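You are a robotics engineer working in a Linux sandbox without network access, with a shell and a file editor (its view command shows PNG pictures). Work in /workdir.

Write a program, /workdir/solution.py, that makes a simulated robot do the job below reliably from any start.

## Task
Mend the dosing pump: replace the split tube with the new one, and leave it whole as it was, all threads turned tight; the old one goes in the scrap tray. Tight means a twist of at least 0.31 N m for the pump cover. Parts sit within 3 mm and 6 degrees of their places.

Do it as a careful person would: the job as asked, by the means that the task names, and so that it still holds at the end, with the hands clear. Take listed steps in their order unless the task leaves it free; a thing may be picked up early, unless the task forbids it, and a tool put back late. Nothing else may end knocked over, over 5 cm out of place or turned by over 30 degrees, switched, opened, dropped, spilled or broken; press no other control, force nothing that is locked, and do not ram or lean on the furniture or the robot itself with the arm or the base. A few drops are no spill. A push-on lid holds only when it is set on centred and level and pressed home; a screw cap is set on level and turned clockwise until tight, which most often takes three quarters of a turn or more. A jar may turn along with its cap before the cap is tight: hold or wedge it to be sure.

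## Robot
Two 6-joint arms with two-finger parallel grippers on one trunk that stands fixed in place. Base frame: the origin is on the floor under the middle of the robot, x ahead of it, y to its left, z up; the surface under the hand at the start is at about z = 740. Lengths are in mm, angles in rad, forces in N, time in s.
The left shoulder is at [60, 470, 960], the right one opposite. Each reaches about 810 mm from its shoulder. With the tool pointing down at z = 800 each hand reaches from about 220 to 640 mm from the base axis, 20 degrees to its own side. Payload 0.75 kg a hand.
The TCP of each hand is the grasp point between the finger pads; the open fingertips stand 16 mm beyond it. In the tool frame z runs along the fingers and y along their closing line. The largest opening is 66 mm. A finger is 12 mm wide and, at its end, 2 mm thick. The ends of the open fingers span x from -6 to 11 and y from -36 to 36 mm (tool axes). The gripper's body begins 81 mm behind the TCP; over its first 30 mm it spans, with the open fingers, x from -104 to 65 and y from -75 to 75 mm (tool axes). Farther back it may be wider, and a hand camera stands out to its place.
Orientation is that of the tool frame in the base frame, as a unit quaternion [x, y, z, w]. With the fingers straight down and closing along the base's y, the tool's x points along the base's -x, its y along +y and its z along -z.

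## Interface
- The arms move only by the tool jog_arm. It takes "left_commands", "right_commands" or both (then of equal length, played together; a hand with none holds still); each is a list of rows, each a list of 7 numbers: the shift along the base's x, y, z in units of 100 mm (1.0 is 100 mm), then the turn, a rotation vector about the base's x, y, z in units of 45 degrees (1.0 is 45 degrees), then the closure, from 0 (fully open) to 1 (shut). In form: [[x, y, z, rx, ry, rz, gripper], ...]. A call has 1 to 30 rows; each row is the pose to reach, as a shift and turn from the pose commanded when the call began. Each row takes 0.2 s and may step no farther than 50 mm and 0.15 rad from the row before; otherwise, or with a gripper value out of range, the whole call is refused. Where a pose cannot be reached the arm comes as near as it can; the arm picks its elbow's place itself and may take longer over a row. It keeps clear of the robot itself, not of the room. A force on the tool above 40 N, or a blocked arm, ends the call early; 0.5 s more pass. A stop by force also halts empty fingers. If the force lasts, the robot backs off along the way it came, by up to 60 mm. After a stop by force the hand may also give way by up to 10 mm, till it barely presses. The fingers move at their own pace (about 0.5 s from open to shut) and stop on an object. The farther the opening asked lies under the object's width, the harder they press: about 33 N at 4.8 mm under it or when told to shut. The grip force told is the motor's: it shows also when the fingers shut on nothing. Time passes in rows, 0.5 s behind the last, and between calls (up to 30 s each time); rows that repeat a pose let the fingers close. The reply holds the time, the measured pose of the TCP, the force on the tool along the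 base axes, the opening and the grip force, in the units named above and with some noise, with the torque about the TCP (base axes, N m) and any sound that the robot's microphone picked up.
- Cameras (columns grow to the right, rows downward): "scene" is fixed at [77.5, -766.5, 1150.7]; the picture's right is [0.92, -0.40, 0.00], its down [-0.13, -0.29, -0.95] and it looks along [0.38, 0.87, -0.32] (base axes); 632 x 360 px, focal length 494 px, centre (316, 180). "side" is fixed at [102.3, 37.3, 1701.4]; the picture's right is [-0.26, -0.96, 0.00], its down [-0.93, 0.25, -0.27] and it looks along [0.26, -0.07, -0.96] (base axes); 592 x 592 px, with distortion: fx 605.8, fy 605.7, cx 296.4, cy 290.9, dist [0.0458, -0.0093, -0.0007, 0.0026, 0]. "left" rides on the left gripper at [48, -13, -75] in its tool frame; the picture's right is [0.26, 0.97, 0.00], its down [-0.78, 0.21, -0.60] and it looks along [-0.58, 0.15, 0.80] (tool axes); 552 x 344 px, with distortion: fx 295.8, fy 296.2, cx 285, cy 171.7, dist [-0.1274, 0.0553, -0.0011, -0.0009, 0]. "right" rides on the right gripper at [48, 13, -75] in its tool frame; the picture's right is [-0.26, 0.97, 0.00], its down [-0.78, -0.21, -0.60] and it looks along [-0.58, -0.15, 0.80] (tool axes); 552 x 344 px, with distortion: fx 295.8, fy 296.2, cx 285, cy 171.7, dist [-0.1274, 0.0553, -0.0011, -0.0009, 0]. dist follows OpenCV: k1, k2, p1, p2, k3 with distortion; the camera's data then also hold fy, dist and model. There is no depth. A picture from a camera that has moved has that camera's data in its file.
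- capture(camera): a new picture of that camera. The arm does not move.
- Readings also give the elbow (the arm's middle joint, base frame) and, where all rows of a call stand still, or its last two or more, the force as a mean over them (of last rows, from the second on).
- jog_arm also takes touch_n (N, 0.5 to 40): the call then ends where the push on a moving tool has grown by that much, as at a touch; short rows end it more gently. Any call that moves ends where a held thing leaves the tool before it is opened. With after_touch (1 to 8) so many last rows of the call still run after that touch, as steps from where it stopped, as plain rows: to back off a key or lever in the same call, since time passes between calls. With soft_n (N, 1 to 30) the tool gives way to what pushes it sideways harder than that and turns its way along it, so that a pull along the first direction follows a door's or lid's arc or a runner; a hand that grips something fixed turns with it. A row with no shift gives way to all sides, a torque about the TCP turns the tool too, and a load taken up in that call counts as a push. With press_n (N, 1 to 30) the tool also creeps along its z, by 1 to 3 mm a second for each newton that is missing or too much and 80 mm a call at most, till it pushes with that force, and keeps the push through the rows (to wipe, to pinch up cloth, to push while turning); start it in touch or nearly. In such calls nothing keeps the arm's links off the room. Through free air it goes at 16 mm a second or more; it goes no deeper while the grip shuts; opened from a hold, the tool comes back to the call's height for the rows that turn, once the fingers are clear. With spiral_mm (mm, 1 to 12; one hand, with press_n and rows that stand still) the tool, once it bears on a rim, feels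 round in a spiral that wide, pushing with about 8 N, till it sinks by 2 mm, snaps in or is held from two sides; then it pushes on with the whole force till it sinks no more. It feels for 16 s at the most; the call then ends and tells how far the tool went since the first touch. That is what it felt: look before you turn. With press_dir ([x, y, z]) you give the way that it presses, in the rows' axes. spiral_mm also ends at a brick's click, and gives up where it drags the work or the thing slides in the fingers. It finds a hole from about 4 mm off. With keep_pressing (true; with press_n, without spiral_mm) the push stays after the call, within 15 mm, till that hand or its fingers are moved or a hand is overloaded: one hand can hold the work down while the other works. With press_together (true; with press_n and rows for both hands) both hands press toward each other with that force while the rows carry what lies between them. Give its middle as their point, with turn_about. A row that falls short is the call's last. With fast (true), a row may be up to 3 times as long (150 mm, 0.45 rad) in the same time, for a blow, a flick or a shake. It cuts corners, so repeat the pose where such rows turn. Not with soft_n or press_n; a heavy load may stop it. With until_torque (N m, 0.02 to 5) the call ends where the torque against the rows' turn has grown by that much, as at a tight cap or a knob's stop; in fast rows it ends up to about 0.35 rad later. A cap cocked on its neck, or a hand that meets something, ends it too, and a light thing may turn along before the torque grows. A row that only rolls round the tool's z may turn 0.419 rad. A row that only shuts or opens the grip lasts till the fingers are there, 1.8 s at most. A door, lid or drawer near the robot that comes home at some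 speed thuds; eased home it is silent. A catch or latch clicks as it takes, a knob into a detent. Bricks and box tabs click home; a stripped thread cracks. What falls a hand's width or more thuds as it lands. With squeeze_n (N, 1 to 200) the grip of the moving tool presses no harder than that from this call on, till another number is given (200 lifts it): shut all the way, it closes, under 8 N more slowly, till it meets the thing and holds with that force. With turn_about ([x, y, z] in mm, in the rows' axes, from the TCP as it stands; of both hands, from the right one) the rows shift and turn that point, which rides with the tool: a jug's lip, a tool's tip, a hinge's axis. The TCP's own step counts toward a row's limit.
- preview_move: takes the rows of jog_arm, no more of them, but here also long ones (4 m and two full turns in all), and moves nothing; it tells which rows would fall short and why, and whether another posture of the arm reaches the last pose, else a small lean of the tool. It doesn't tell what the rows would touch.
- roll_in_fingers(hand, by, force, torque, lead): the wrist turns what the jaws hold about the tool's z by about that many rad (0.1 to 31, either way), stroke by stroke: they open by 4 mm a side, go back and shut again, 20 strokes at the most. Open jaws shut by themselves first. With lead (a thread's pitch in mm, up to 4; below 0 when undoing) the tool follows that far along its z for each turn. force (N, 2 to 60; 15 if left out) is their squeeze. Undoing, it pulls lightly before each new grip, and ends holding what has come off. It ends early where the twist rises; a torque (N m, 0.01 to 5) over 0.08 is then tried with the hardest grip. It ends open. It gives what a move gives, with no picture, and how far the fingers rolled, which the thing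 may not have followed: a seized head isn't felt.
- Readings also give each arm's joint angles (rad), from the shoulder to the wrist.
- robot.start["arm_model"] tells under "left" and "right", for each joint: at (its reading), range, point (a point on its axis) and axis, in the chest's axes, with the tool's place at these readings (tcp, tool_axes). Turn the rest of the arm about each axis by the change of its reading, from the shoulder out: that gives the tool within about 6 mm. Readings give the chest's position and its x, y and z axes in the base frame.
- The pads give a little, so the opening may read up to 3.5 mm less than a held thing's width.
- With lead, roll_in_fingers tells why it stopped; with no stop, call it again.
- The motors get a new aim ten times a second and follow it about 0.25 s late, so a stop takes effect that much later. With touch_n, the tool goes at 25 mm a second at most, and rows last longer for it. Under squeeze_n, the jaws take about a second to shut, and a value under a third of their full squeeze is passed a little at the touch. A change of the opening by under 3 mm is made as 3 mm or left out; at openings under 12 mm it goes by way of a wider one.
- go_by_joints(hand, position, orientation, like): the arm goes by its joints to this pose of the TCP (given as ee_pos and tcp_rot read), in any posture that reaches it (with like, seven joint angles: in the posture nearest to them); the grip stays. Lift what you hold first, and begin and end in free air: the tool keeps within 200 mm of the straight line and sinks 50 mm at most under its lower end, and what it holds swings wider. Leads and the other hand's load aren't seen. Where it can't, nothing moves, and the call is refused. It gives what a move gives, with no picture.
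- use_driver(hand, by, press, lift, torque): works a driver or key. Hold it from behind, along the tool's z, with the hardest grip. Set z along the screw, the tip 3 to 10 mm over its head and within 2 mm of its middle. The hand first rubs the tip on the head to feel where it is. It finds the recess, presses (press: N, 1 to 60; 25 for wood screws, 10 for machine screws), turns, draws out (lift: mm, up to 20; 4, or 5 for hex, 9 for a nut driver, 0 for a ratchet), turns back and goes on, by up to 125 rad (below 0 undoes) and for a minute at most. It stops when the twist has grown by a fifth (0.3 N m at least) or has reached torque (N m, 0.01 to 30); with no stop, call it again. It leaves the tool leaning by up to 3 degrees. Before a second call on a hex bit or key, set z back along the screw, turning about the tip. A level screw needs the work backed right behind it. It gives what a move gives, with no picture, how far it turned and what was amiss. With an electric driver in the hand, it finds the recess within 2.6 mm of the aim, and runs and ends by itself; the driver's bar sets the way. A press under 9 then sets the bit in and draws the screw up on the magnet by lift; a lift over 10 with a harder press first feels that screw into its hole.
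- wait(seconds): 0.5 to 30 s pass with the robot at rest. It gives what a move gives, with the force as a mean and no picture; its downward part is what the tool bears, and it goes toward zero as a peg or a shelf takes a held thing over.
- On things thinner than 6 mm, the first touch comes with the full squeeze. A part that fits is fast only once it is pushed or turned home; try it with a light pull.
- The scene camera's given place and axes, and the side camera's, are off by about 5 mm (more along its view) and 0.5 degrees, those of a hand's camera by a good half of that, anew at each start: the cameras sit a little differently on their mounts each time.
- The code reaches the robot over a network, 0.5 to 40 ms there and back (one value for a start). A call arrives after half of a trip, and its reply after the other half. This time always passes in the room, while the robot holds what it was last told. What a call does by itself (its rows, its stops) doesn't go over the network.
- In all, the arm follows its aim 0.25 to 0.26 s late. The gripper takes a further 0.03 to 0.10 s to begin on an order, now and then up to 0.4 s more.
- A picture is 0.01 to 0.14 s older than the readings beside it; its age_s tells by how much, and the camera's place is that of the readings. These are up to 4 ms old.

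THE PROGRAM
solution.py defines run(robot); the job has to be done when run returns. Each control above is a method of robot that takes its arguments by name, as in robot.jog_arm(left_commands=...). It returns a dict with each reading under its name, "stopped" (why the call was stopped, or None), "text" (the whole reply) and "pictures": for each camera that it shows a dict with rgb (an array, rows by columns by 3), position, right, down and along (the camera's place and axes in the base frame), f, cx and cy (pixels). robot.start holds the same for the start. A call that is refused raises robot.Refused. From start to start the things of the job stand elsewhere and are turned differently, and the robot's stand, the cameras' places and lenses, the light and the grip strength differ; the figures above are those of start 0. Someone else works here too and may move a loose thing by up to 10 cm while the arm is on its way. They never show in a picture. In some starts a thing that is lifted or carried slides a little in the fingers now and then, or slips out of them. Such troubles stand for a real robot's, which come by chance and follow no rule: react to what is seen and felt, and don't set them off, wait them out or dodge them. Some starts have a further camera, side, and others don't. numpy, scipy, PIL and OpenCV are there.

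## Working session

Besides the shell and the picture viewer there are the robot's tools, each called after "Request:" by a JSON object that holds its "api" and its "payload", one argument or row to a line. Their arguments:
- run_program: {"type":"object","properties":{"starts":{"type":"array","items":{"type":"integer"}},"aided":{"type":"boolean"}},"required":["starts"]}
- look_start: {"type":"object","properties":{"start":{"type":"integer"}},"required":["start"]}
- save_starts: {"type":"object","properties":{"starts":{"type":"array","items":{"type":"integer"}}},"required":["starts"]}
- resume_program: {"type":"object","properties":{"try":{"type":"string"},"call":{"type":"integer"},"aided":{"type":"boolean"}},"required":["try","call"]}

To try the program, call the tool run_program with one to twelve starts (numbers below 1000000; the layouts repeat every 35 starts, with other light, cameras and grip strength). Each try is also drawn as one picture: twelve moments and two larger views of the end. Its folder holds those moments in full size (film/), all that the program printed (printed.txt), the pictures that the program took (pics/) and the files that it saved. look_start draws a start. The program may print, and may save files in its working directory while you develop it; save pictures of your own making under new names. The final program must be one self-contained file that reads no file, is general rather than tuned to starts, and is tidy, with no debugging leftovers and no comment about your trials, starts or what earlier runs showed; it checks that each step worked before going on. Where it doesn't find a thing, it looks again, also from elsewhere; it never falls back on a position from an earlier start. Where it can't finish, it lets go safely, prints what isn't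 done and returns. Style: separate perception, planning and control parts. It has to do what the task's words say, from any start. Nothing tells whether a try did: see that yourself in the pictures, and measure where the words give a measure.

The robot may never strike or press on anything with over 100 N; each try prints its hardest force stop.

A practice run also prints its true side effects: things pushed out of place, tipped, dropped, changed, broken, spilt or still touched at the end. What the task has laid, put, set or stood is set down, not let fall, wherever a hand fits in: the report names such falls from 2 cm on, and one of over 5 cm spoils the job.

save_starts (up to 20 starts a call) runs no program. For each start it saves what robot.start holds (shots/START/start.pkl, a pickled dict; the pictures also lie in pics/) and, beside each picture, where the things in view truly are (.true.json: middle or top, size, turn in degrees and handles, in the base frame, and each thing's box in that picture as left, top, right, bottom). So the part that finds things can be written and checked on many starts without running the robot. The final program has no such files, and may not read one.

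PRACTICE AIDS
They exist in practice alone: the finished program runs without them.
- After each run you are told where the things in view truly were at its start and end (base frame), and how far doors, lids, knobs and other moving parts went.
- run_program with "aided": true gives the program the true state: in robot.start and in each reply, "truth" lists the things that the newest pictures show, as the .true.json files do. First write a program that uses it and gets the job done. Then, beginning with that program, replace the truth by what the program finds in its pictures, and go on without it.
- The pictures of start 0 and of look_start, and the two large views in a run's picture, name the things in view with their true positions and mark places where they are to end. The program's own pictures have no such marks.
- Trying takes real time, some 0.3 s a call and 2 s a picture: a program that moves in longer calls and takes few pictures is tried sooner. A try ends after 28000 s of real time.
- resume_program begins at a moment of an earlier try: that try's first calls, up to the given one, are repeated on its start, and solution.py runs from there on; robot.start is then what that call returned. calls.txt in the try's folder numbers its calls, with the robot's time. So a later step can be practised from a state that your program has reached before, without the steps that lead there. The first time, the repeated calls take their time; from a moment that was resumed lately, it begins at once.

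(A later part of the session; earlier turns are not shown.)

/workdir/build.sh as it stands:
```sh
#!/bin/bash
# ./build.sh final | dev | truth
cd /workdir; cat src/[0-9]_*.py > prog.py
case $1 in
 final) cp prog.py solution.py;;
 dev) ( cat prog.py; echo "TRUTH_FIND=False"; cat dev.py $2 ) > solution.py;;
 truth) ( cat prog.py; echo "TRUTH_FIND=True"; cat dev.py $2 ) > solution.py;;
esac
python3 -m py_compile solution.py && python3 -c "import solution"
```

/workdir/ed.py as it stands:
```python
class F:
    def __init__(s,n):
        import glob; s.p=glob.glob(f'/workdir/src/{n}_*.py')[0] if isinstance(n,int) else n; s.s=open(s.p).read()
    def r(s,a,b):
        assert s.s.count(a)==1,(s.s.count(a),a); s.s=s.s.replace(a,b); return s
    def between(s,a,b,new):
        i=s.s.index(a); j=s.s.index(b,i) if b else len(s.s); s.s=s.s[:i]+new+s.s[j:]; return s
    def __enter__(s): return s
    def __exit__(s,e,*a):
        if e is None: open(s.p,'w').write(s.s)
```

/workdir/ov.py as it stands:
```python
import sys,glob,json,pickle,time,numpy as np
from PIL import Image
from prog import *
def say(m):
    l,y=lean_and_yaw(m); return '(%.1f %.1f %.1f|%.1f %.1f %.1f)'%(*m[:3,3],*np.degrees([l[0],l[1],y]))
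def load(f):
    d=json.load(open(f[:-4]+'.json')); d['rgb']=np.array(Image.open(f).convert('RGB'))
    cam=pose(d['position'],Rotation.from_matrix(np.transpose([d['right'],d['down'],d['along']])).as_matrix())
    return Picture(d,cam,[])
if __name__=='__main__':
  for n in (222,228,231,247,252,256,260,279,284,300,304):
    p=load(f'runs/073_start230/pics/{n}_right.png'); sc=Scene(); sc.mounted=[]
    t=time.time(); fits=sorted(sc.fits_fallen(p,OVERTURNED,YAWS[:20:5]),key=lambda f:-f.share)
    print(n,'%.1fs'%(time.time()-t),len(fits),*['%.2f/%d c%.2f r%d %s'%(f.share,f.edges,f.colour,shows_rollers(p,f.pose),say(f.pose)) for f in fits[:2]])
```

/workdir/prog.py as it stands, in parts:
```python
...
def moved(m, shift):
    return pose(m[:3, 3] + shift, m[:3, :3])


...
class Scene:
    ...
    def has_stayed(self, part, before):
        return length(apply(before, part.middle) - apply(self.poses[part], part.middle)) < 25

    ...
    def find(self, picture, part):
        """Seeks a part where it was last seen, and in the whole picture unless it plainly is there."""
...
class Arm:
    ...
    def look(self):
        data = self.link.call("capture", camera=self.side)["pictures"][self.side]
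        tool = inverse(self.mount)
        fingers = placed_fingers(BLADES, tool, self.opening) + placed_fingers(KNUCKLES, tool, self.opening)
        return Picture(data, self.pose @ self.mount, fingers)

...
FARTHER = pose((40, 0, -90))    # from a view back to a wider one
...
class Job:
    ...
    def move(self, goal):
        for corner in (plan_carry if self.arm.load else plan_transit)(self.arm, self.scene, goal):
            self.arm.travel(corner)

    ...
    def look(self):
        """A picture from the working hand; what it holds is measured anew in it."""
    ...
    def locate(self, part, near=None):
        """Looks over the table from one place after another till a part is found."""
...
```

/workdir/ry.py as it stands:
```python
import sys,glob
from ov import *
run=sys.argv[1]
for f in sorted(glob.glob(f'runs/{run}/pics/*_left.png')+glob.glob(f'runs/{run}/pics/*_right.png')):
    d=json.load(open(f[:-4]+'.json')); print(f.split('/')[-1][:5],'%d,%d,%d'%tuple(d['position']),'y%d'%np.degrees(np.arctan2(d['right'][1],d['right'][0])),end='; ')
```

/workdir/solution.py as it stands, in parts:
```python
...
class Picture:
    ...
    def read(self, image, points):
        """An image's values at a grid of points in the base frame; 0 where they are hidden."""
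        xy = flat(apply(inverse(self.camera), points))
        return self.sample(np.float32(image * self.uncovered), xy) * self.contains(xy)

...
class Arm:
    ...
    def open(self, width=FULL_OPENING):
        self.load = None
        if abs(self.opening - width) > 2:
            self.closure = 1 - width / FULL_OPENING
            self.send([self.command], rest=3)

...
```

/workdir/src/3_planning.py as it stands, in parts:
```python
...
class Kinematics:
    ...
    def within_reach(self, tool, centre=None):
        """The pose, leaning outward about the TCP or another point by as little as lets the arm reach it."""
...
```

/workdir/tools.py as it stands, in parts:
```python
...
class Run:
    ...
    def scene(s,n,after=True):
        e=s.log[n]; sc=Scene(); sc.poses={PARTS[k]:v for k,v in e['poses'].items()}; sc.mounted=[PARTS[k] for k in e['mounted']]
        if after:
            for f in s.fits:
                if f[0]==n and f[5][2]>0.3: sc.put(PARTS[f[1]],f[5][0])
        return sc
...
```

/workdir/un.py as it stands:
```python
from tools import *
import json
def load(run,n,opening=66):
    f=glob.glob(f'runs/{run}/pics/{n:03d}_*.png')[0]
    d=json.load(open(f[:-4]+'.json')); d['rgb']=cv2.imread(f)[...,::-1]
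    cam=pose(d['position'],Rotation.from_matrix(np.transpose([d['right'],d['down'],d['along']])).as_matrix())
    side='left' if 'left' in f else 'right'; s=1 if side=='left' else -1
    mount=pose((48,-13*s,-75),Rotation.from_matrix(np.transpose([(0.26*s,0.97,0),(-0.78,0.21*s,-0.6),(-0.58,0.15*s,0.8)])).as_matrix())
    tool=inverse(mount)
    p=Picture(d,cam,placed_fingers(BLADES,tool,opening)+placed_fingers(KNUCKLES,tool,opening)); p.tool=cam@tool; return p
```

View /workdir/v/m.png

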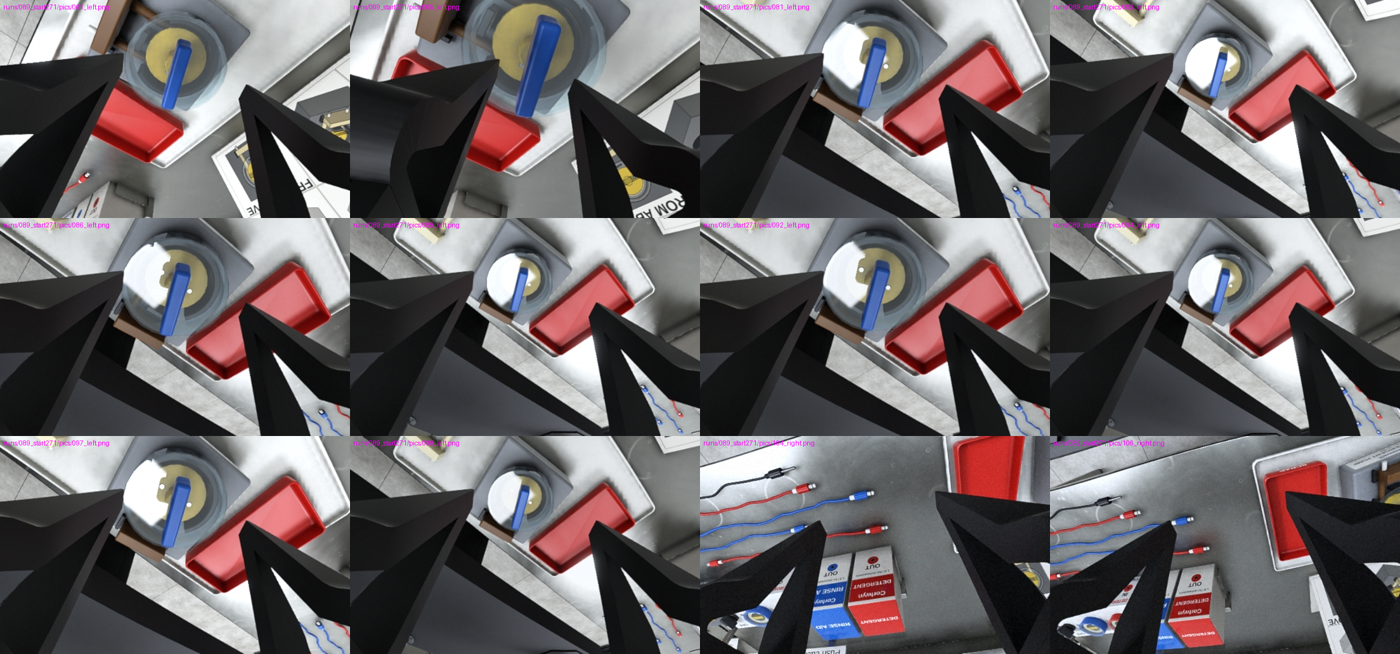

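```bash
cd /workdir && PYTHONPATH=. python3 - <<'EOF'
from ed import F
with F(5) as f:
    f.r('''        scene, before, within_reach = self.scene, self.scene.poses[part], self.arm.kinematics.within_reach
        self.move(within_reach(before @ view, before[:3, 3]))
        picture = self.look()
        if scene.find(picture, part):
            return picture if scene.has_stayed(part, before) else None
        self.move(within_reach(before @ view @ FARTHER, before[:3, 3]))
        if not scene.find(self.look(), part):
            self.locate(part)
        return None
''','''        scene, before = self.scene, self.scene.poses[part]
        for tool in (before @ view, before @ view @ FARTHER, moved(before @ view @ FARTHER, OUT_OF_GLARE)):
            self.move(self.arm.kinematics.within_reach(tool, before[:3, 3]))
            picture = self.look()
            if scene.find(picture, part):
                return picture if scene.has_stayed(part, before) else None
        self.locate(part)
        return None
''')
    f.r('''SEATING_FORCE = {''','''OUT_OF_GLARE = (-80, 0, 0)      # from a view to one in which a lamp is mirrored elsewhere
SEATING_FORCE = {''')
EOF
./build.sh final; for s in 266 268; do python3 ry.py 089_start$s | tr ';' '\n' | awk -F_ '$1>=285' | tr '\n' ';' | sed 's/_//g'; echo; echo; done
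```

```text
 289l 409,-36,925 y-174; 294l 409,-49,993 y-174; 299l 406,-45,996 y-178; 303l 406,-50,995 y-174; 308l 410,-29,954 y-175; 313l 410,-33,927 y-175; 314l 410,-33,927 y-175; 320l 405,-46,1002 y-176; 321l 405,-46,1002 y-176; 324l 422,-44,1019 y-160; 328l 328,264,935 y-164; 331l 330,279,893 y-164; 343l 421,-32,1003 y-159; 345l 420,-32,995 y-160; 349l 418,-32,968 y-163; 351l 419,-32,966 y-163; 358l 402,-45,1036 y173; 360l 383,-59,1020 y174; 364l 398,-46,970 y173; 382l 332,26,1012 y80; 387l 354,14,970 y80; 398l 397,56,942 y8; 405l 398,81,1006 y9; 408l 397,81,1008 y10; 413l 393,55,966 y10; 428l 362,66,1007 y40; 432l 370,46,970 y39; 445l 467,43,1018 y-59; 448l 481,81,1095 y-60; 451l 280,-12,1086 y104; 454l 465,40,1014 y-59; 456l 480,80,1097 y-59; 458l 468,47,1014 y-59; 460l 479,83,1106 y-59; 463l 465,50,999 y-59; 467l 482,83,1097 y-59; 470l 466,45,1011 y-60; 472l 481,81,1102 y-60; 474l 460,41,1020 y-60; 478l 442,35,969 y-60; 489l 366,43,967 y43; 490l 366,43,967 y43; 493l 381,58,992 y20; 495l 379,61,977 y20; 500l 384,60,953 y17; 505l 384,59,951 y16; 507l 384,58,946 y17; 512l 383,60,948 y16; 514l 383,61,945 y16; 521l 417,90,1007 y-7; 525l 381,-56,1014 y172; 530l 394,-41,972 y172; 548l 333,29,1007 y80; 553l 353,17,967 y80; 564l 401,59,942 y3; 570l 404,81,1012 y4; 571l 404,81,1012 y4; 574l 400,60,971 y4; 589l 360,65,1005 y40; 593l 371,48,971 y39; 604l 433,-31,964 y-141; 605l 433,-31,964 y-141; 609l 419,-39,991 y-159; 612l 420,-37,982 y-159; 614l 418,-37,955 y-162; 617l 418,-39,950 y-162; 623l 384,-60,1016 y173; 625l 384,-56,1012 y173; 630l 398,-42,978 y173; 649l 331,23,1012 y81; 654l 354,14,970 y81; 668l 381,51,948 y27; 670l 384,52,948 y24; 673l 386,53,948 y21; 675l 388,54,947 y18; 682l 384,79,1013 y20;

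 287r 474,15,1021 y-9; 290r 300,-293,929 y-9; 295r 298,-304,886 y-9; 307r 478,8,983 y-9; 311r 475,12,977 y-9; 316r 478,11,958 y-12; 319r 478,10,957 y-12; 321r 478,9,950 y-12; 328r 500,7,1025 y-38; 332r 417,-98,999 y141; 337r 429,-70,963 y142; 358r 423,-100,1003 y151; 363r 437,-76,960 y151; 375r 486,14,939 y-26; 384r 468,27,1009 y-25; 388r 472,22,1017 y-25; 391r 481,17,963 y-24; 408r 394,-43,1002 y85; 412r 412,-25,961 y84; 426r 477,-86,959 y-171; 430r 460,-84,981 y169; 432r 457,-81,967 y169; 437r 455,-79,939 y166; 442r 462,-81,940 y168; 447r 463,-82,939 y168; 449r 463,-83,938 y168; 455r 464,-85,935 y168; 457r 463,-85,935 y168; 463r 426,-115,990 y143; 467r 421,-98,1000 y142; 473r 431,-71,963 y143; 494r 423,-99,1002 y151; 499r 439,-75,961 y151; 509r 487,16,940 y-25; 515r 471,25,1015 y-24; 517r 469,26,1014 y-23; 521r 482,18,969 y-22; 538r 393,-43,1002 y87; 541r 414,-29,962 y86; 555r 477,-82,962 y-169; 559r 460,-85,985 y170; 562r 463,-84,965 y170; 567r 459,-80,943 y167; 572r 464,-85,936 y169; 574r 466,-86,936 y168; 580r 469,-125,1001 y167; 583r 454,-108,1004 y170; 587r 454,-79,965 y170; 607r 425,-99,1000 y151; 611r 440,-74,964 y151; 626r 474,19,938 y-7; 628r 476,18,939 y-10;
```

```bash
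cd /workdir && diff final_v9.py solution.py; awk 'length>120' solution.py | wc -l; python3 un.py; wc -l solution.py; ls
```

```text
1295a1296
> OUT_OF_GLARE = (-80, 0, 0)      # from a view to one in which a lamp is mirrored elsewhere
1360,1367c1361,1367
<         scene, before, within_reach = self.scene, self.scene.poses[part], self.arm.kinematics.within_reach
<         self.move(within_reach(before @ view, before[:3, 3]))
<         picture = self.look()
<         if scene.find(picture, part):
<             return picture if scene.has_stayed(part, before) else None
<         self.move(within_reach(before @ view @ FARTHER, before[:3, 3]))
<         if not scene.find(self.look(), part):
<             self.locate(part)
---
>         scene, before = self.scene, self.scene.poses[part]
>         for tool in (before @ view, before @ view @ FARTHER, moved(before @ view @ FARTHER, OUT_OF_GLARE)):
>             self.move(self.arm.kinematics.within_reach(tool, before[:3, 3]))
>             picture = self.look()
>             if scene.find(picture, part):
>                 return picture if scene.has_stayed(part, before) else None
>         self.locate(part)
0
1893 solution.py
__pycache__
a1.py
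a2.py
a3.py
a4.py
a5.py
a6.py
ba.py
ba2.py
ba3.py
ba4.py
build.sh
cand.pkl
cov.py
cov2.py
cov3.py
cov4.py
cs.py
ctl.py
cv1.py
cv2_.py
cv3_.py
cy.py
dbg.py
dev.py
ds.pkl
ds.py
e1.py
ed.py
ev.py
exp
f1.py
f2.py
f3.pkl
f3.py
f4.py
f5.py
f6.py
final_v1.py
final_v2.py
final_v3.py
final_v4.py
final_v5.py
final_v6.py
final_v7.py
final_v8.py
final_v9.py
fing.py
fr.py
fr2.py
fz.py
kin.py
lay.py
lg.sh
mg.py
mm.py
models.py
mont.py
mounts.pkl
mv.py
ov.py
ov2.py
ov3.py
pf.pkl
pf.py
pics
pm.py
pp.sh
prog.py
py.py
reach.py
rect.py
runs
ry.py
shots
solution.py
src
src_bak8
st.py
start0
summ.py
t1.py
t2.py
t3.py
t4.py
t5.py
tools.py
tq.py
tri.py
tri2.py
un.py
v
vis.py
vis_old.py
zoom.py
```

```bash
cd /workdir && sed -n 1270,1893p solution.py
```

```text
    def close_on(self, part, part_pose):
        """Shuts the fingers; tells whether they hold the part."""
        self.closure = 1.0
        self.send([self.command], rest=4)
        if abs(self.opening - part.width) < 3:
            self.load, self.load_pose = part, part.clamped(inverse(self.pose) @ part_pose)
        return self.load is part

    def assume_load_level(self):
        """Pressed on something level, a held thing pivots in the fingers and lies flat."""
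        load, closing = self.pose @ self.load_pose, self.pose[:3, 1]
        flat_load = pivoted(load, -closing * (lean_and_yaw(load)[0] @ closing), apply(load, self.load.middle))
        self.load_pose = inverse(self.pose) @ flat_load

    def tool_for(self, load_target):
        return load_target @ inverse(self.load_pose)


# =============================================================================
# The job
# =============================================================================

LOOKOUT = pose((25, 0, -65))    # from a grip back to where the camera sees the whole part
HOVER = pose((0, 0, -24))       # from a grip back to where the fingers are just clear
BRINK = pose((0, 0, -7))        # from a grip back to where a gentle last step begins
FARTHER = pose((40, 0, -90))    # from a view back to a wider one
OUT_OF_GLARE = (-80, 0, 0)      # from a view to one in which a lamp is mirrored elsewhere
SEATING_FORCE = {NEW_TUBE: 12, ROTOR: 10, COVER: 6}
CATCHING_FORCE = 11             # N under which the loose cover catches its thread
PINCH_FORCE = 25                # N to push the rotor's rollers past the tube
TWIST = 0.45                    # N m beyond the wrist's friction; tight is 0.31
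END_TWIST = 0.72                # N m that only the end of the thread offers


class Job:
    def __init__(self, robot):
        link = Link(robot)
        self.arms = [Arm(link, side) for side in ("left", "right")]
        self.scene = Scene()
        self.arm = None
        self.choices, self.spots = {}, {}
        self.wound = THREAD_TURN    # how far the cover is screwed on

    # ---- getting about

    def rest(self, arm):
        if arm.pose[2, 3] < 930:
            arm.rise(950 - arm.pose[2, 3])
        arm.travel(aim((300, arm.kinematics.outward * 350, 1030)))

    def use(self, arm):
        """Makes an arm the working one; the other keeps out of its way."""
        if arm is not self.arm:
            self.rest(next(other for other in self.arms if other is not arm))
            self.arm = arm
        if not arm.load:
            arm.open()

    def arms_by_reach(self, part):
        """Both arms, first the one that is nearer to a part."""
        above = aim(self.scene.poses[part][:3, 3])
        return sorted(self.arms, key=lambda arm: arm.kinematics.span(above) - 12 * (arm is self.arm))

    def move(self, goal):
        for corner in (plan_carry if self.arm.load else plan_transit)(self.arm, self.scene, goal):
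            self.arm.travel(corner)

    # ---- looking

    def look(self):
        """A picture from the working hand; what it holds is measured anew in it."""
        arm, picture = self.arm, self.arm.look()
        if arm.load:
            self.scene.put(arm.load, arm.pose @ arm.load_pose)
            if not self.scene.refine_held(picture, arm.load, arm.pose):
                self.scene.find_swung(picture, arm.load, arm.pose)
            arm.load_pose = inverse(arm.pose) @ self.scene.poses[arm.load]
        return picture

    def locate(self, part, near=None):
        """Looks over the table from one place after another till a part is found."""
        near = self.scene.poses[part][:3, 3] if near is None else near
        for arm, view in plan_views([self.arm] if self.arm and self.arm.load else self.arms, near)[:12]:
            self.use(arm)
            self.move(view)
            if self.scene.find(self.look(), part):
                return
        raise Setback(f"the {part.name} is not to be seen")

    def glance(self, view, part):
        """Seeks a part from a pose in its frame, then from elsewhere; returns the picture if it lay as expected."""
        scene, before = self.scene, self.scene.poses[part]
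        for tool in (before @ view, before @ view @ FARTHER, moved(before @ view @ FARTHER, OUT_OF_GLARE)):
            self.move(self.arm.kinematics.within_reach(tool, before[:3, 3]))
            picture = self.look()
            if scene.find(picture, part):
                return picture if scene.has_stayed(part, before) else None
        self.locate(part)
        return None

    def look_from(self, view, part):
        """Brings the working hand to a pose in a part's frame and measures the part from there."""
        arm = self.arm
        for _ in range(4):
            self.use(arm)
            picture = self.glance(view, part)
            if picture:
                return picture
        raise Setback(f"the {part.name} does not stay in view")

    def view_pump(self, view):
        """Measures the pump from a pose in its frame, and levels the working arm by it."""
        picture = self.look_from(view, PUMP)
        correction = self.arm.level(self.scene.poses[PUMP], PUMP_Z)
        self.scene.put(PUMP, correction @ self.scene.poses[PUMP])
        picture.camera = correction @ picture.camera
        return picture

    def view_scrap_tray(self):
        """Measures the scrap tray from where all of it is in view; a part of it would fit in several ways."""
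        scene = self.scene
        for _ in range(4):
            before = scene.poses[SCRAP_TRAY]
            self.use(self.arm)
            self.move(aim((before[0, 3] - 120, before[1, 3] - 30 * self.arm.kinematics.outward, 1000)))
            if not scene.accept(SCRAP_TRAY, scene.fits_anywhere(self.look(), SCRAP_TRAY)):
                self.locate(SCRAP_TRAY)
            elif scene.has_stayed(SCRAP_TRAY, before):
                return
        raise Setback("the scrap tray does not stay in view")

    def view_room(self, arm):
        """Maps the free table on an arm's side, and looks out for the tall pack there."""
        scene, outward = self.scene, arm.kinematics.outward
        self.use(arm)
        for ahead, aside in ((-125, 360), (-165, 280)):
            self.move(aim((scene.poses[SCRAP_TRAY][0, 3] + ahead, scene.poses[PUMP][1, 3] + aside * outward, 1040)))
            picture = self.look()
            scene.accept(PACK, scene.fits_anywhere(picture, PACK))
        return scene.room(picture)

    def offset_in_pump(self, part):
        """Looks at a part and at the pump below it; returns the part's pose in the pump's frame."""
        scene, picture = self.scene, self.look()
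        if not (scene.refine_pump(picture) if self.arm.load else scene.find(picture, PUMP)):
            raise Setback("the pump is not where it was")
        if part is not self.arm.load:
            if not (scene.find_cover_on_pump(picture, self.wound) if part is COVER else scene.find(picture, part)):
                raise Setback(f"the {part.name} is not where it was")
        return scene.in_pump(part)

    def view_cover(self, direction):
        """Measures the cover on the pump from above the grip for a turn, and how far it has truly turned."""
        scene, expected = self.scene, self.scene.in_pump(COVER)
        self.use(self.arms_by_reach(PUMP)[0])
        grip = plan_wing_grip(self.arm, scene.poses[COVER], direction)
        picture = self.view_pump(inverse(scene.poses[PUMP]) @ grip @ LOOKOUT)
        if not scene.find_cover_on_pump(picture, self.wound):
            raise Setback("the cover is not on the pump")
        self.wound -= wrap(yaw_of(scene.in_pump(COVER)) - yaw_of(expected))

    # ---- handling

    def grasp(self, part, hold):
        """Closes the last few centimetres on a part and grips it."""
        arm, poses = self.arm, self.scene.poses
        arm.open(part.opening)
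        hover = poses[part] @ hold @ HOVER
        arm.settle(hover, 2.0, tries=3)
        if length(arm.pose[:3, 3] - hover[:3, 3]) > 15:
            raise Setback(f"the hand is held off the {part.name}")
        if not self.scene.refine(self.look(), part):
            raise Setback(f"the {part.name} is not where it was")
        arm.settle(poses[part] @ hold @ BRINK, 2.0, tries=1)
        arm.settle(poses[part] @ hold, 1.0, tries=4)
        if not arm.close_on(part, poses[part]):
            raise Setback(f"the fingers missed the {part.name}")

    def choose_hold(self, part, target, arms):
        """Picks the hold for a part, and one of the arms to work."""
        choice = self.choices[part] = plan_hold(arms, self.scene, part, target, self.choices.get(part))
        self.scene.put(part, self.scene.poses[part] @ lifted(0, choice.half_turn))
        self.use(choice.arm)
        return choice.hold

    def take(self, part, target=None):
        """Grips a part in a way that suits its target; with no target the working arm does it."""
        scene, arms = self.scene, [self.arm] if target is None else self.arms
        for attempt in range(6):
            hold = self.choose_hold(part, target, arms)
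            before = scene.poses[part]
            if part in scene.mounted:
                picture = self.view_pump(scene.in_pump(part) @ hold @ LOOKOUT)
                scene.unmount(part)
                seen = scene.find(picture, part)
            else:
                seen = self.glance(hold @ LOOKOUT, part)
            turned = length(rotvec(inverse(before) @ scene.poses[part]))
            if seen and scene.has_stayed(part, before) and turned < 0.2 + 0.07 * attempt:
                return self.grasp(part, hold)
        raise Setback(f"the {part.name} keeps moving")

    def release(self):
        arm = self.arm
        self.scene.put(arm.load, arm.pose @ arm.load_pose)
        arm.open(arm.load.opening)
        arm.rise(30)

    def set_down(self, target):
        """Sets the held part down by touch; tells whether its place was free."""
        arm = self.arm
        landing = plan_landing(arm, target)
        arm.go(moved(landing, (0, 0, 27)))
        arm.lower(landing[2, 3])
        if arm.pose[2, 3] > landing[2, 3] + 14:
            return False
        self.release()
        return True

    def park(self, part, place):
        """Sets the held part down on the table; tells whether the place was free."""
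        self.spots[part, self.arm] = place
        target = plan_parking(self.arm, self.scene, part, place)
        self.move(moved(plan_landing(self.arm, target), (0, 0, 50)))
        self.look()
        return self.set_down(target)

    def put_aside(self, part, room, spare=0.0):
        for _ in range(3):
            place = plan_spot(self.arm, self.scene, room, part.radius, spare)
            if place is None:
                break
            room = np.minimum(room, length(TABLE_GRID - place) - part.radius)
            if self.park(part, place):
                return
        raise Setback(f"there is no place for the {part.name}")

    def take_offered(self, part):
        """Grips a part that the other hand holds out; tells whether it did."""
        hold = self.choose_hold(part, None, [self.arm])
        self.arm.travel(self.scene.poses[part] @ hold @ LOOKOUT)
        for _ in range(3):
            with suppress(Setback):
                if self.scene.find_offered(self.look(), part):
                    self.grasp(part, hold)
                    return True
            self.arm.open()
            self.arm.travel(self.scene.poses[part] @ hold @ FARTHER)
        return False

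    def right_rotor(self):
        """Turns the fallen rotor over: one hand holds it out by the hub, the other takes the knob and sets it down."""
        giver, taker = self.arms_by_reach(OVERTURNED)
        room = self.view_room(taker)
        self.use(giver)
        try:
            self.take(OVERTURNED)
            self.look()
        finally:
            self.scene.flip_rotor()
        giver.load, giver.load_pose, found_at = ROTOR, giver.load_pose @ FLIP, giver.pose
        self.move(plan_offer(giver))
        self.scene.put(ROTOR, giver.pose @ giver.load_pose)
        self.arm = taker
        if not self.take_offered(ROTOR):
            self.use(giver)
            self.move(moved(found_at, (0, 0, 30)))
            raise Setback("the rotor cannot be handed over")
        giver.open()
        giver.travel(giver.pose @ LOOKOUT)
        self.rest(giver)
        self.put_aside(ROTOR, room)

    def shed(self, tube):
        """The rollers pinch the tube, so it rises with the rotor.

        Just clear of the shaft the rotor is tipped and twisted; the ring then holds the tube back, and it drops.
        """
        arm, scene = self.arm, self.scene
        scene.unmount(tube)
        arm.settle(self.tool_at(lifted(23)), 1.2, tries=3)
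        for attempt in range(4):
            tipped = pose((0, 0, 23), turn((0.13 + 0.03 * attempt, 0, 0)))
            arm.settle(self.tool_at(tipped), 1.5, tries=2)
            for angle in plan_twists(arm.rolled):
                arm.go(self.tool_at(tipped @ lifted(0, angle)))
            if not scene.hangs_on_rotor(self.look(), tube):
                return arm.go(moved(arm.pose, (0, 0, 20)))
        raise Setback(f"the {tube.name} sticks to the rotor")

    def tool_at(self, offset):
        """The tool's pose that brings the held part to a pose in the pump's frame."""
        return self.arm.tool_for(self.scene.poses[PUMP] @ offset)

    def offset_of_load(self):
        """The held part's pose in the pump's frame. If it has swung round, it is put back to be taken anew."""
        part = self.arm.load
        offset = self.offset_in_pump(part)
        if tilt_of(offset) > 0.5:
            if (part, self.arm) in self.spots:
                self.park(part, self.spots[part, self.arm])
            raise Setback(f"the {part.name} swung round in the fingers")
        return offset

    def lower_into_pump(self, part):
        """Lines the held part up over its place and lowers it; starts again where it catches.

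        The held cover's height shows only roughly, so with each try more is left to the look after letting go.
        """
        arm = self.arm
        self.move(self.tool_at(lifted(48)))
        self.offset_of_load()
        arm.settle(self.tool_at(lifted(35)), 1.5, tries=2)
        self.offset_of_load()
        for attempt in range(5):
            gate, *way = plan_way_in(part, inverse(arm.load_pose))
            for _ in range(3):
                arm.settle(self.tool_at(gate), 0.7, tries=4)
                if fits(part, inverse(gate) @ self.offset_of_load(), 3, slack=1):
                    break
            for offset in way:
                arm.go(self.tool_at(offset))
                if arm.push > FRICTION and arm.pose[2, 3] > self.tool_at(offset)[2, 3] + 9:
                    break
            else:
                arm.press(SEATING_FORCE[part])
            if part is COVER:
                arm.assume_load_level()
            if sits(part, self.offset_of_load(), doubt=attempt if part is COVER else 0):
                return
        raise Setback(f"the {part.name} does not go into its place")

    def work_rotor_home(self):
        """The rollers bind on the tube in the last millimetres, so the rotor is rocked under a growing push."""
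        for force in (SEATING_FORCE[ROTOR], PINCH_FORCE):
            self.arm.press(force)
            self.arm.wiggle(self.scene.poses[PUMP][:3, 3])

    def start_thread(self):
        """Turns the cover a little way on, so that it keeps its thread when it is let go."""
        arm, start = self.arm, self.arm.command
        arm.relax(CATCHING_FORCE)
        arm.send(plan_first_turn(arm, self.scene.poses[PUMP][:3, 3]))
        self.wound = length(rotvec(arm.command @ inverse(start)))

    def centre_in_place(self, part):
        """Shifts and turns the held part within the play that it has in its place."""
        for _ in range(2):
            offset, pump = self.offset_in_pump(part), self.scene.poses[PUMP]
            if is_centred(offset, 1.3, 2.0) or not sits(part, offset, doubt=3):
                return
            error = upright(offset[:3, 3] * (1, 1, 0), yaw_of(offset))
            self.arm.go(pump @ inverse(pump @ error) @ self.arm.pose)
            self.arm.relax()

    def install(self, part):
        """Puts a part in its place, and takes it again if letting go has shifted it."""
        scene = self.scene
        scene.unmount(part)
        home = False
        for _ in range(4):
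            if self.arm.load is not part:
                self.view_pump(self.choose_hold(part, scene.poses[PUMP], self.arms) @ LOOKOUT)
                self.take(part, scene.poses[PUMP])
            if not (scene.is_on_pump(part) and sits(part, self.offset_in_pump(part))):
                self.lower_into_pump(part)
                home = False
            if part is ROTOR and not home:
                self.work_rotor_home()
            if part is COVER:
                self.start_thread()
            self.arm.relax()
            if part is not COVER:
                self.centre_in_place(part)
            hold = inverse(self.arm.load_pose)
            self.release()
            self.arm.open()
            self.arm.travel(scene.poses[part] @ hold @ LOOKOUT)
            offset = self.offset_in_pump(part)
            if not sits(part, offset, doubt=1.2):
                raise Setback(f"the {part.name} does not sit in its place")
            home = offset[2, 3] < 3.5
            if part is COVER or home and is_centred(offset, 2.0, 3.5):
                break
        scene.mounted.append(part)

    def grip_wing(self, direction):
        """Grips the cover for a turn (1: to undo); returns how far the wrist can then go."""
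        arm, cover = self.arm, self.scene.poses[COVER]
        self.grasp(COVER, inverse(cover) @ plan_wing_grip(arm, cover, direction))
        return ROLL_LIMIT + direction * arm.rolled

    def turn_cover(self, angle, **options):
        """Turns the gripped cover under a light push; tells whether the turn was stopped."""
        arm, start = self.arm, self.arm.rolled
        arm.send([moved(arm.command, (0, 0, -4))])
        if angle < 0 and self.wound < 0.5:
            arm.press(CATCHING_FORCE)
        stopped = arm.roll(angle, PITCH, **options)
        self.wound += arm.rolled - start
        arm.assume_load_level()
        return bool(stopped)

    def lift_cover(self):
        """Tries the gripped cover with a light pull; tells whether it came off."""
        arm, low = self.arm, self.arm.pose
        self.scene.unmount(COVER)
        for _ in range(3):
            if arm.pose[2, 3] < low[2, 3] + 14 and arm.push > -1.5 * FRICTION:
                arm.go(moved(low, (0, 0, 20)))
        self.wound = max(self.wound, 1.0)
        if self.offset_in_pump(COVER)[2, 3] > THREAD_START + 6:
            self.wound = 0.0
            return True
        arm.settle(low, 2.0, tries=3)
        return False

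    def unscrew_cover(self):
        """Undoes the cover, and ends with it in the fingers."""
        for _ in range(7):
            self.view_cover(1)
            angle = plan_undo_stroke(self.wound, self.grip_wing(1))
            limit = 1.2 if self.wound > 0.9 * THREAD_TURN else 0.4
            jammed = angle > 0 and self.turn_cover(angle, until_torque=limit)
            self.arm.relax()
            if (jammed or self.wound < 0.2) and self.lift_cover():
                return
            self.release()
        raise Setback("the cover does not come off")

    def pick_loose_cover(self):
        """Takes a cover that seems to lie loose; tells whether it did. On the pump it is first tried with a pull."""
        self.take(COVER)
        if not self.scene.is_on_pump(COVER, within=30) or self.lift_cover():
            return True
        self.release()
        return False

    def pull_tight(self, friction):
        """Turns the cover on in small steps; tells whether the twist has grown enough."""
        firm = 0
        for _ in range(14):
            self.arm.roll(-0.018, rest=2)
            twist = self.arm.twist - friction
            firm += twist > 0.8 * TWIST
            if twist > TWIST or firm == 4:
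                return True
        return False

    def straighten_wing(self, friction):
        """Turns the tight cover on till its wing points as it did at first, or the thread ends."""
        for _ in range(5):
            lag = wing_angle(self.offset_in_pump(COVER))
            if not 0.04 < lag < TIGHTENING or self.arm.twist - friction > END_TWIST:
                return
            self.arm.roll(-min(lag, 0.05), rest=2)

    def screw_on_cover(self):
        if COVER not in self.scene.mounted:
            if self.scene.is_on_pump(COVER):
                self.unscrew_cover()
            self.wound = 0.0
            self.install(COVER)
        tight = False
        for _ in range(6):
            self.view_cover(-1)
            self.arm.roll(-0.1, rest=2)
            friction = np.clip(self.arm.twist, 0.05, 0.3)
            stroke = self.grip_wing(-1) - TIGHTENING
            tight = self.turn_cover(-stroke, step=0.08, until_torque=0.3) and self.pull_tight(friction)
            if tight:
                self.straighten_wing(friction)
            self.arm.relax()
            self.release()
            if tight or self.wound > 2.1 * THREAD_TURN:
                break
        if not (tight and self.wound > 0.6 * THREAD_TURN):
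            self.scene.unmount(COVER)
            self.wound = min(self.wound, THREAD_TURN)
            raise Setback("the cover does not run on its thread")
        self.wound = THREAD_TURN

    # ---- the steps

    def survey(self):
        poses = self.scene.poses
        self.locate(PUMP, near=np.array([430, 0]))
        for arm in sorted(self.arms, key=lambda arm: arm is not self.arm):
            self.use(arm)
            x, y, _ = poses[PUMP][:3, 3]
            self.view_pump(inverse(poses[PUMP]) @ aim((x - 70, y + 95 * arm.kinematics.outward, 980)))
        self.locate(SCRAP_TRAY, near=apply(poses[PUMP], (150, -30, 0)))
        self.view_scrap_tray()
        self.locate(NEW_TUBE, near=apply(poses[PUMP], (-150, -30, 0)))

    def remove_cover(self):
        rooms = {arm: self.view_room(arm) for arm in reversed(self.arms_by_reach(COVER))}
        if self.scene.is_on_pump(COVER) or not self.pick_loose_cover():
            self.unscrew_cover()
        self.put_aside(COVER, rooms[self.arm], spare=ROTOR.radius)

    def remove_rotor(self, tube=OLD_TUBE):
        for arm in self.arms_by_reach(ROTOR):
            room = self.view_room(arm)
            if plan_spot(arm, self.scene, room, ROTOR.radius + 4) is not None:
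                break
        self.take(ROTOR)
        if self.scene.is_on_pump(ROTOR):
            self.shed(tube)
        self.put_aside(ROTOR, room)

    def scrap_old_tube(self):
        poses = self.scene.poses

        def target():
            return facing(poses[SCRAP_TRAY], poses[OLD_TUBE]) @ pose((0, 29, 4))

        self.choose_hold(OLD_TUBE, target(), self.arms)
        self.view_scrap_tray()
        self.take(OLD_TUBE, target())
        self.arm.go(moved(self.arm.pose, (0, 0, 30)))
        self.look_from(inverse(poses[SCRAP_TRAY]) @ self.arm.tool_for(moved(target(), (0, 0, 110))), SCRAP_TRAY)
        self.arm.travel(self.arm.tool_for(moved(target(), (0, 0, 45))))
        if not self.set_down(target()):
            raise Setback("the split tube does not go into the scrap tray")
        picture = self.look_from(inverse(poses[SCRAP_TRAY]) @ moved(self.arm.pose, (0, 0, 80)), SCRAP_TRAY)
        if not (self.scene.find(picture, OLD_TUBE) and self.scene.is_scrapped(OLD_TUBE)):
            raise Setback("the split tube does not lie in the scrap tray")

    def fit_rotor(self):
        """Fits the rotor; where that has dislodged the tube, both are done again."""
        if NEW_TUBE not in self.scene.mounted:
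            if self.scene.is_on_pump(ROTOR):
                self.remove_rotor(NEW_TUBE)
            self.install(NEW_TUBE)
        self.install(ROTOR)
        self.scene.unmount(NEW_TUBE)
        if not (self.scene.refine(self.look(), NEW_TUBE) and sits(NEW_TUBE, self.scene.in_pump(NEW_TUBE), doubt=4)):
            raise Setback("the new tube has left its place")
        self.scene.mounted.append(NEW_TUBE)

    def close_cover(self):
        """Screws the cover on. Where the thread has caught late the wing ends askew, and it is done again."""
        self.screw_on_cover()
        for _ in range(2):
            self.view_cover(1)
            lag = wing_angle(self.scene.in_pump(COVER))
            if abs(lag) < np.radians(5.5):
                return
            if not 0 < lag < TIGHTENING:
                self.scene.unmount(COVER)
            self.screw_on_cover()

    # ---- running

    def let_go(self):
        """Frees the working hand without letting anything fall."""
        arm = self.arm
        if arm and arm.load:
            arm.relax()
            arm.lower(TABLE_Z + arm.load.handle[2] - arm.load.foot)
            self.release()
        elif arm:
            arm.open(min(max(arm.opening, 34), FULL_OPENING))
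            arm.rise(30)

    def attempt(self, step):
        for _ in range(6):
            try:
                if OVERTURNED in self.scene.poses:
                    self.right_rotor()
                step()
                return True
            except Setback as setback:
                print(f"Setback: {setback}.")
                if isinstance(setback, Slip):
                    self.scene.put(setback.part, setback.last_pose)
                    self.scene.rotor_fell |= setback.part is ROTOR
                try:
                    self.let_go()
                except Setback as further:
                    print(f"Setback: {further}.")
        return False

    def run(self):
        steps = [("find the parts", self.survey),
                 ("take the cover off", self.remove_cover),
                 ("take the rotor out", self.remove_rotor),
                 ("put the split tube in the scrap tray", self.scrap_old_tube),
                 ("fit the new tube", lambda: self.install(NEW_TUBE)),
                 ("fit the rotor", self.fit_rotor),
                 ("screw the cover on tight", self.close_cover)]
        while steps and self.attempt(steps[0][1]):
            print(f"Done: {steps.pop(0)[0]}.")
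        for name, _ in steps:
            print(f"Not done: {name}.")
        if self.arm:
            self.attempt(lambda: self.rest(self.arm))


def fits(part, offset, height, slack):
    """Whether a part's pose in the pump's frame is centred, level and no higher than given."""
    aside = max(length(offset[:2, 3]), abs(apply(offset, part.handle * (1, 1, 0))[0]))
    return aside < slack and offset[2, 3] < height and tilt_of(offset) < np.radians(1.5 * slack)


def sits(part, offset, doubt=0.0):
    """Whether a part is seen down in its place; the cover lies loose on its thread, the rotor on its shaft."""
    height, slack = {NEW_TUBE: (3.2, 2.4), ROTOR: (7.0, 4.0), COVER: (THREAD_START + 2.4, 2.4)}[part]
    return fits(part, offset, height + doubt, slack + doubt / 2)


def is_centred(offset, aside, degrees):
    """Whether a part that sits in its place is near the middle of its play."""
    return length(offset[:2, 3]) < aside and abs(yaw_of(offset)) < np.radians(degrees)


def wing_angle(offset):
    """How far the cover's wing is turned from lying straight across the pump."""
    return yaw_of(facing(offset, np.eye(4)))


def run(robot):
    Job(robot).run()
```

```bash
cd /workdir && cp solution.py final_v10.py && python3 -c "import ast;ast.parse(open('solution.py').read())" && echo ok
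```

```text
ok
```

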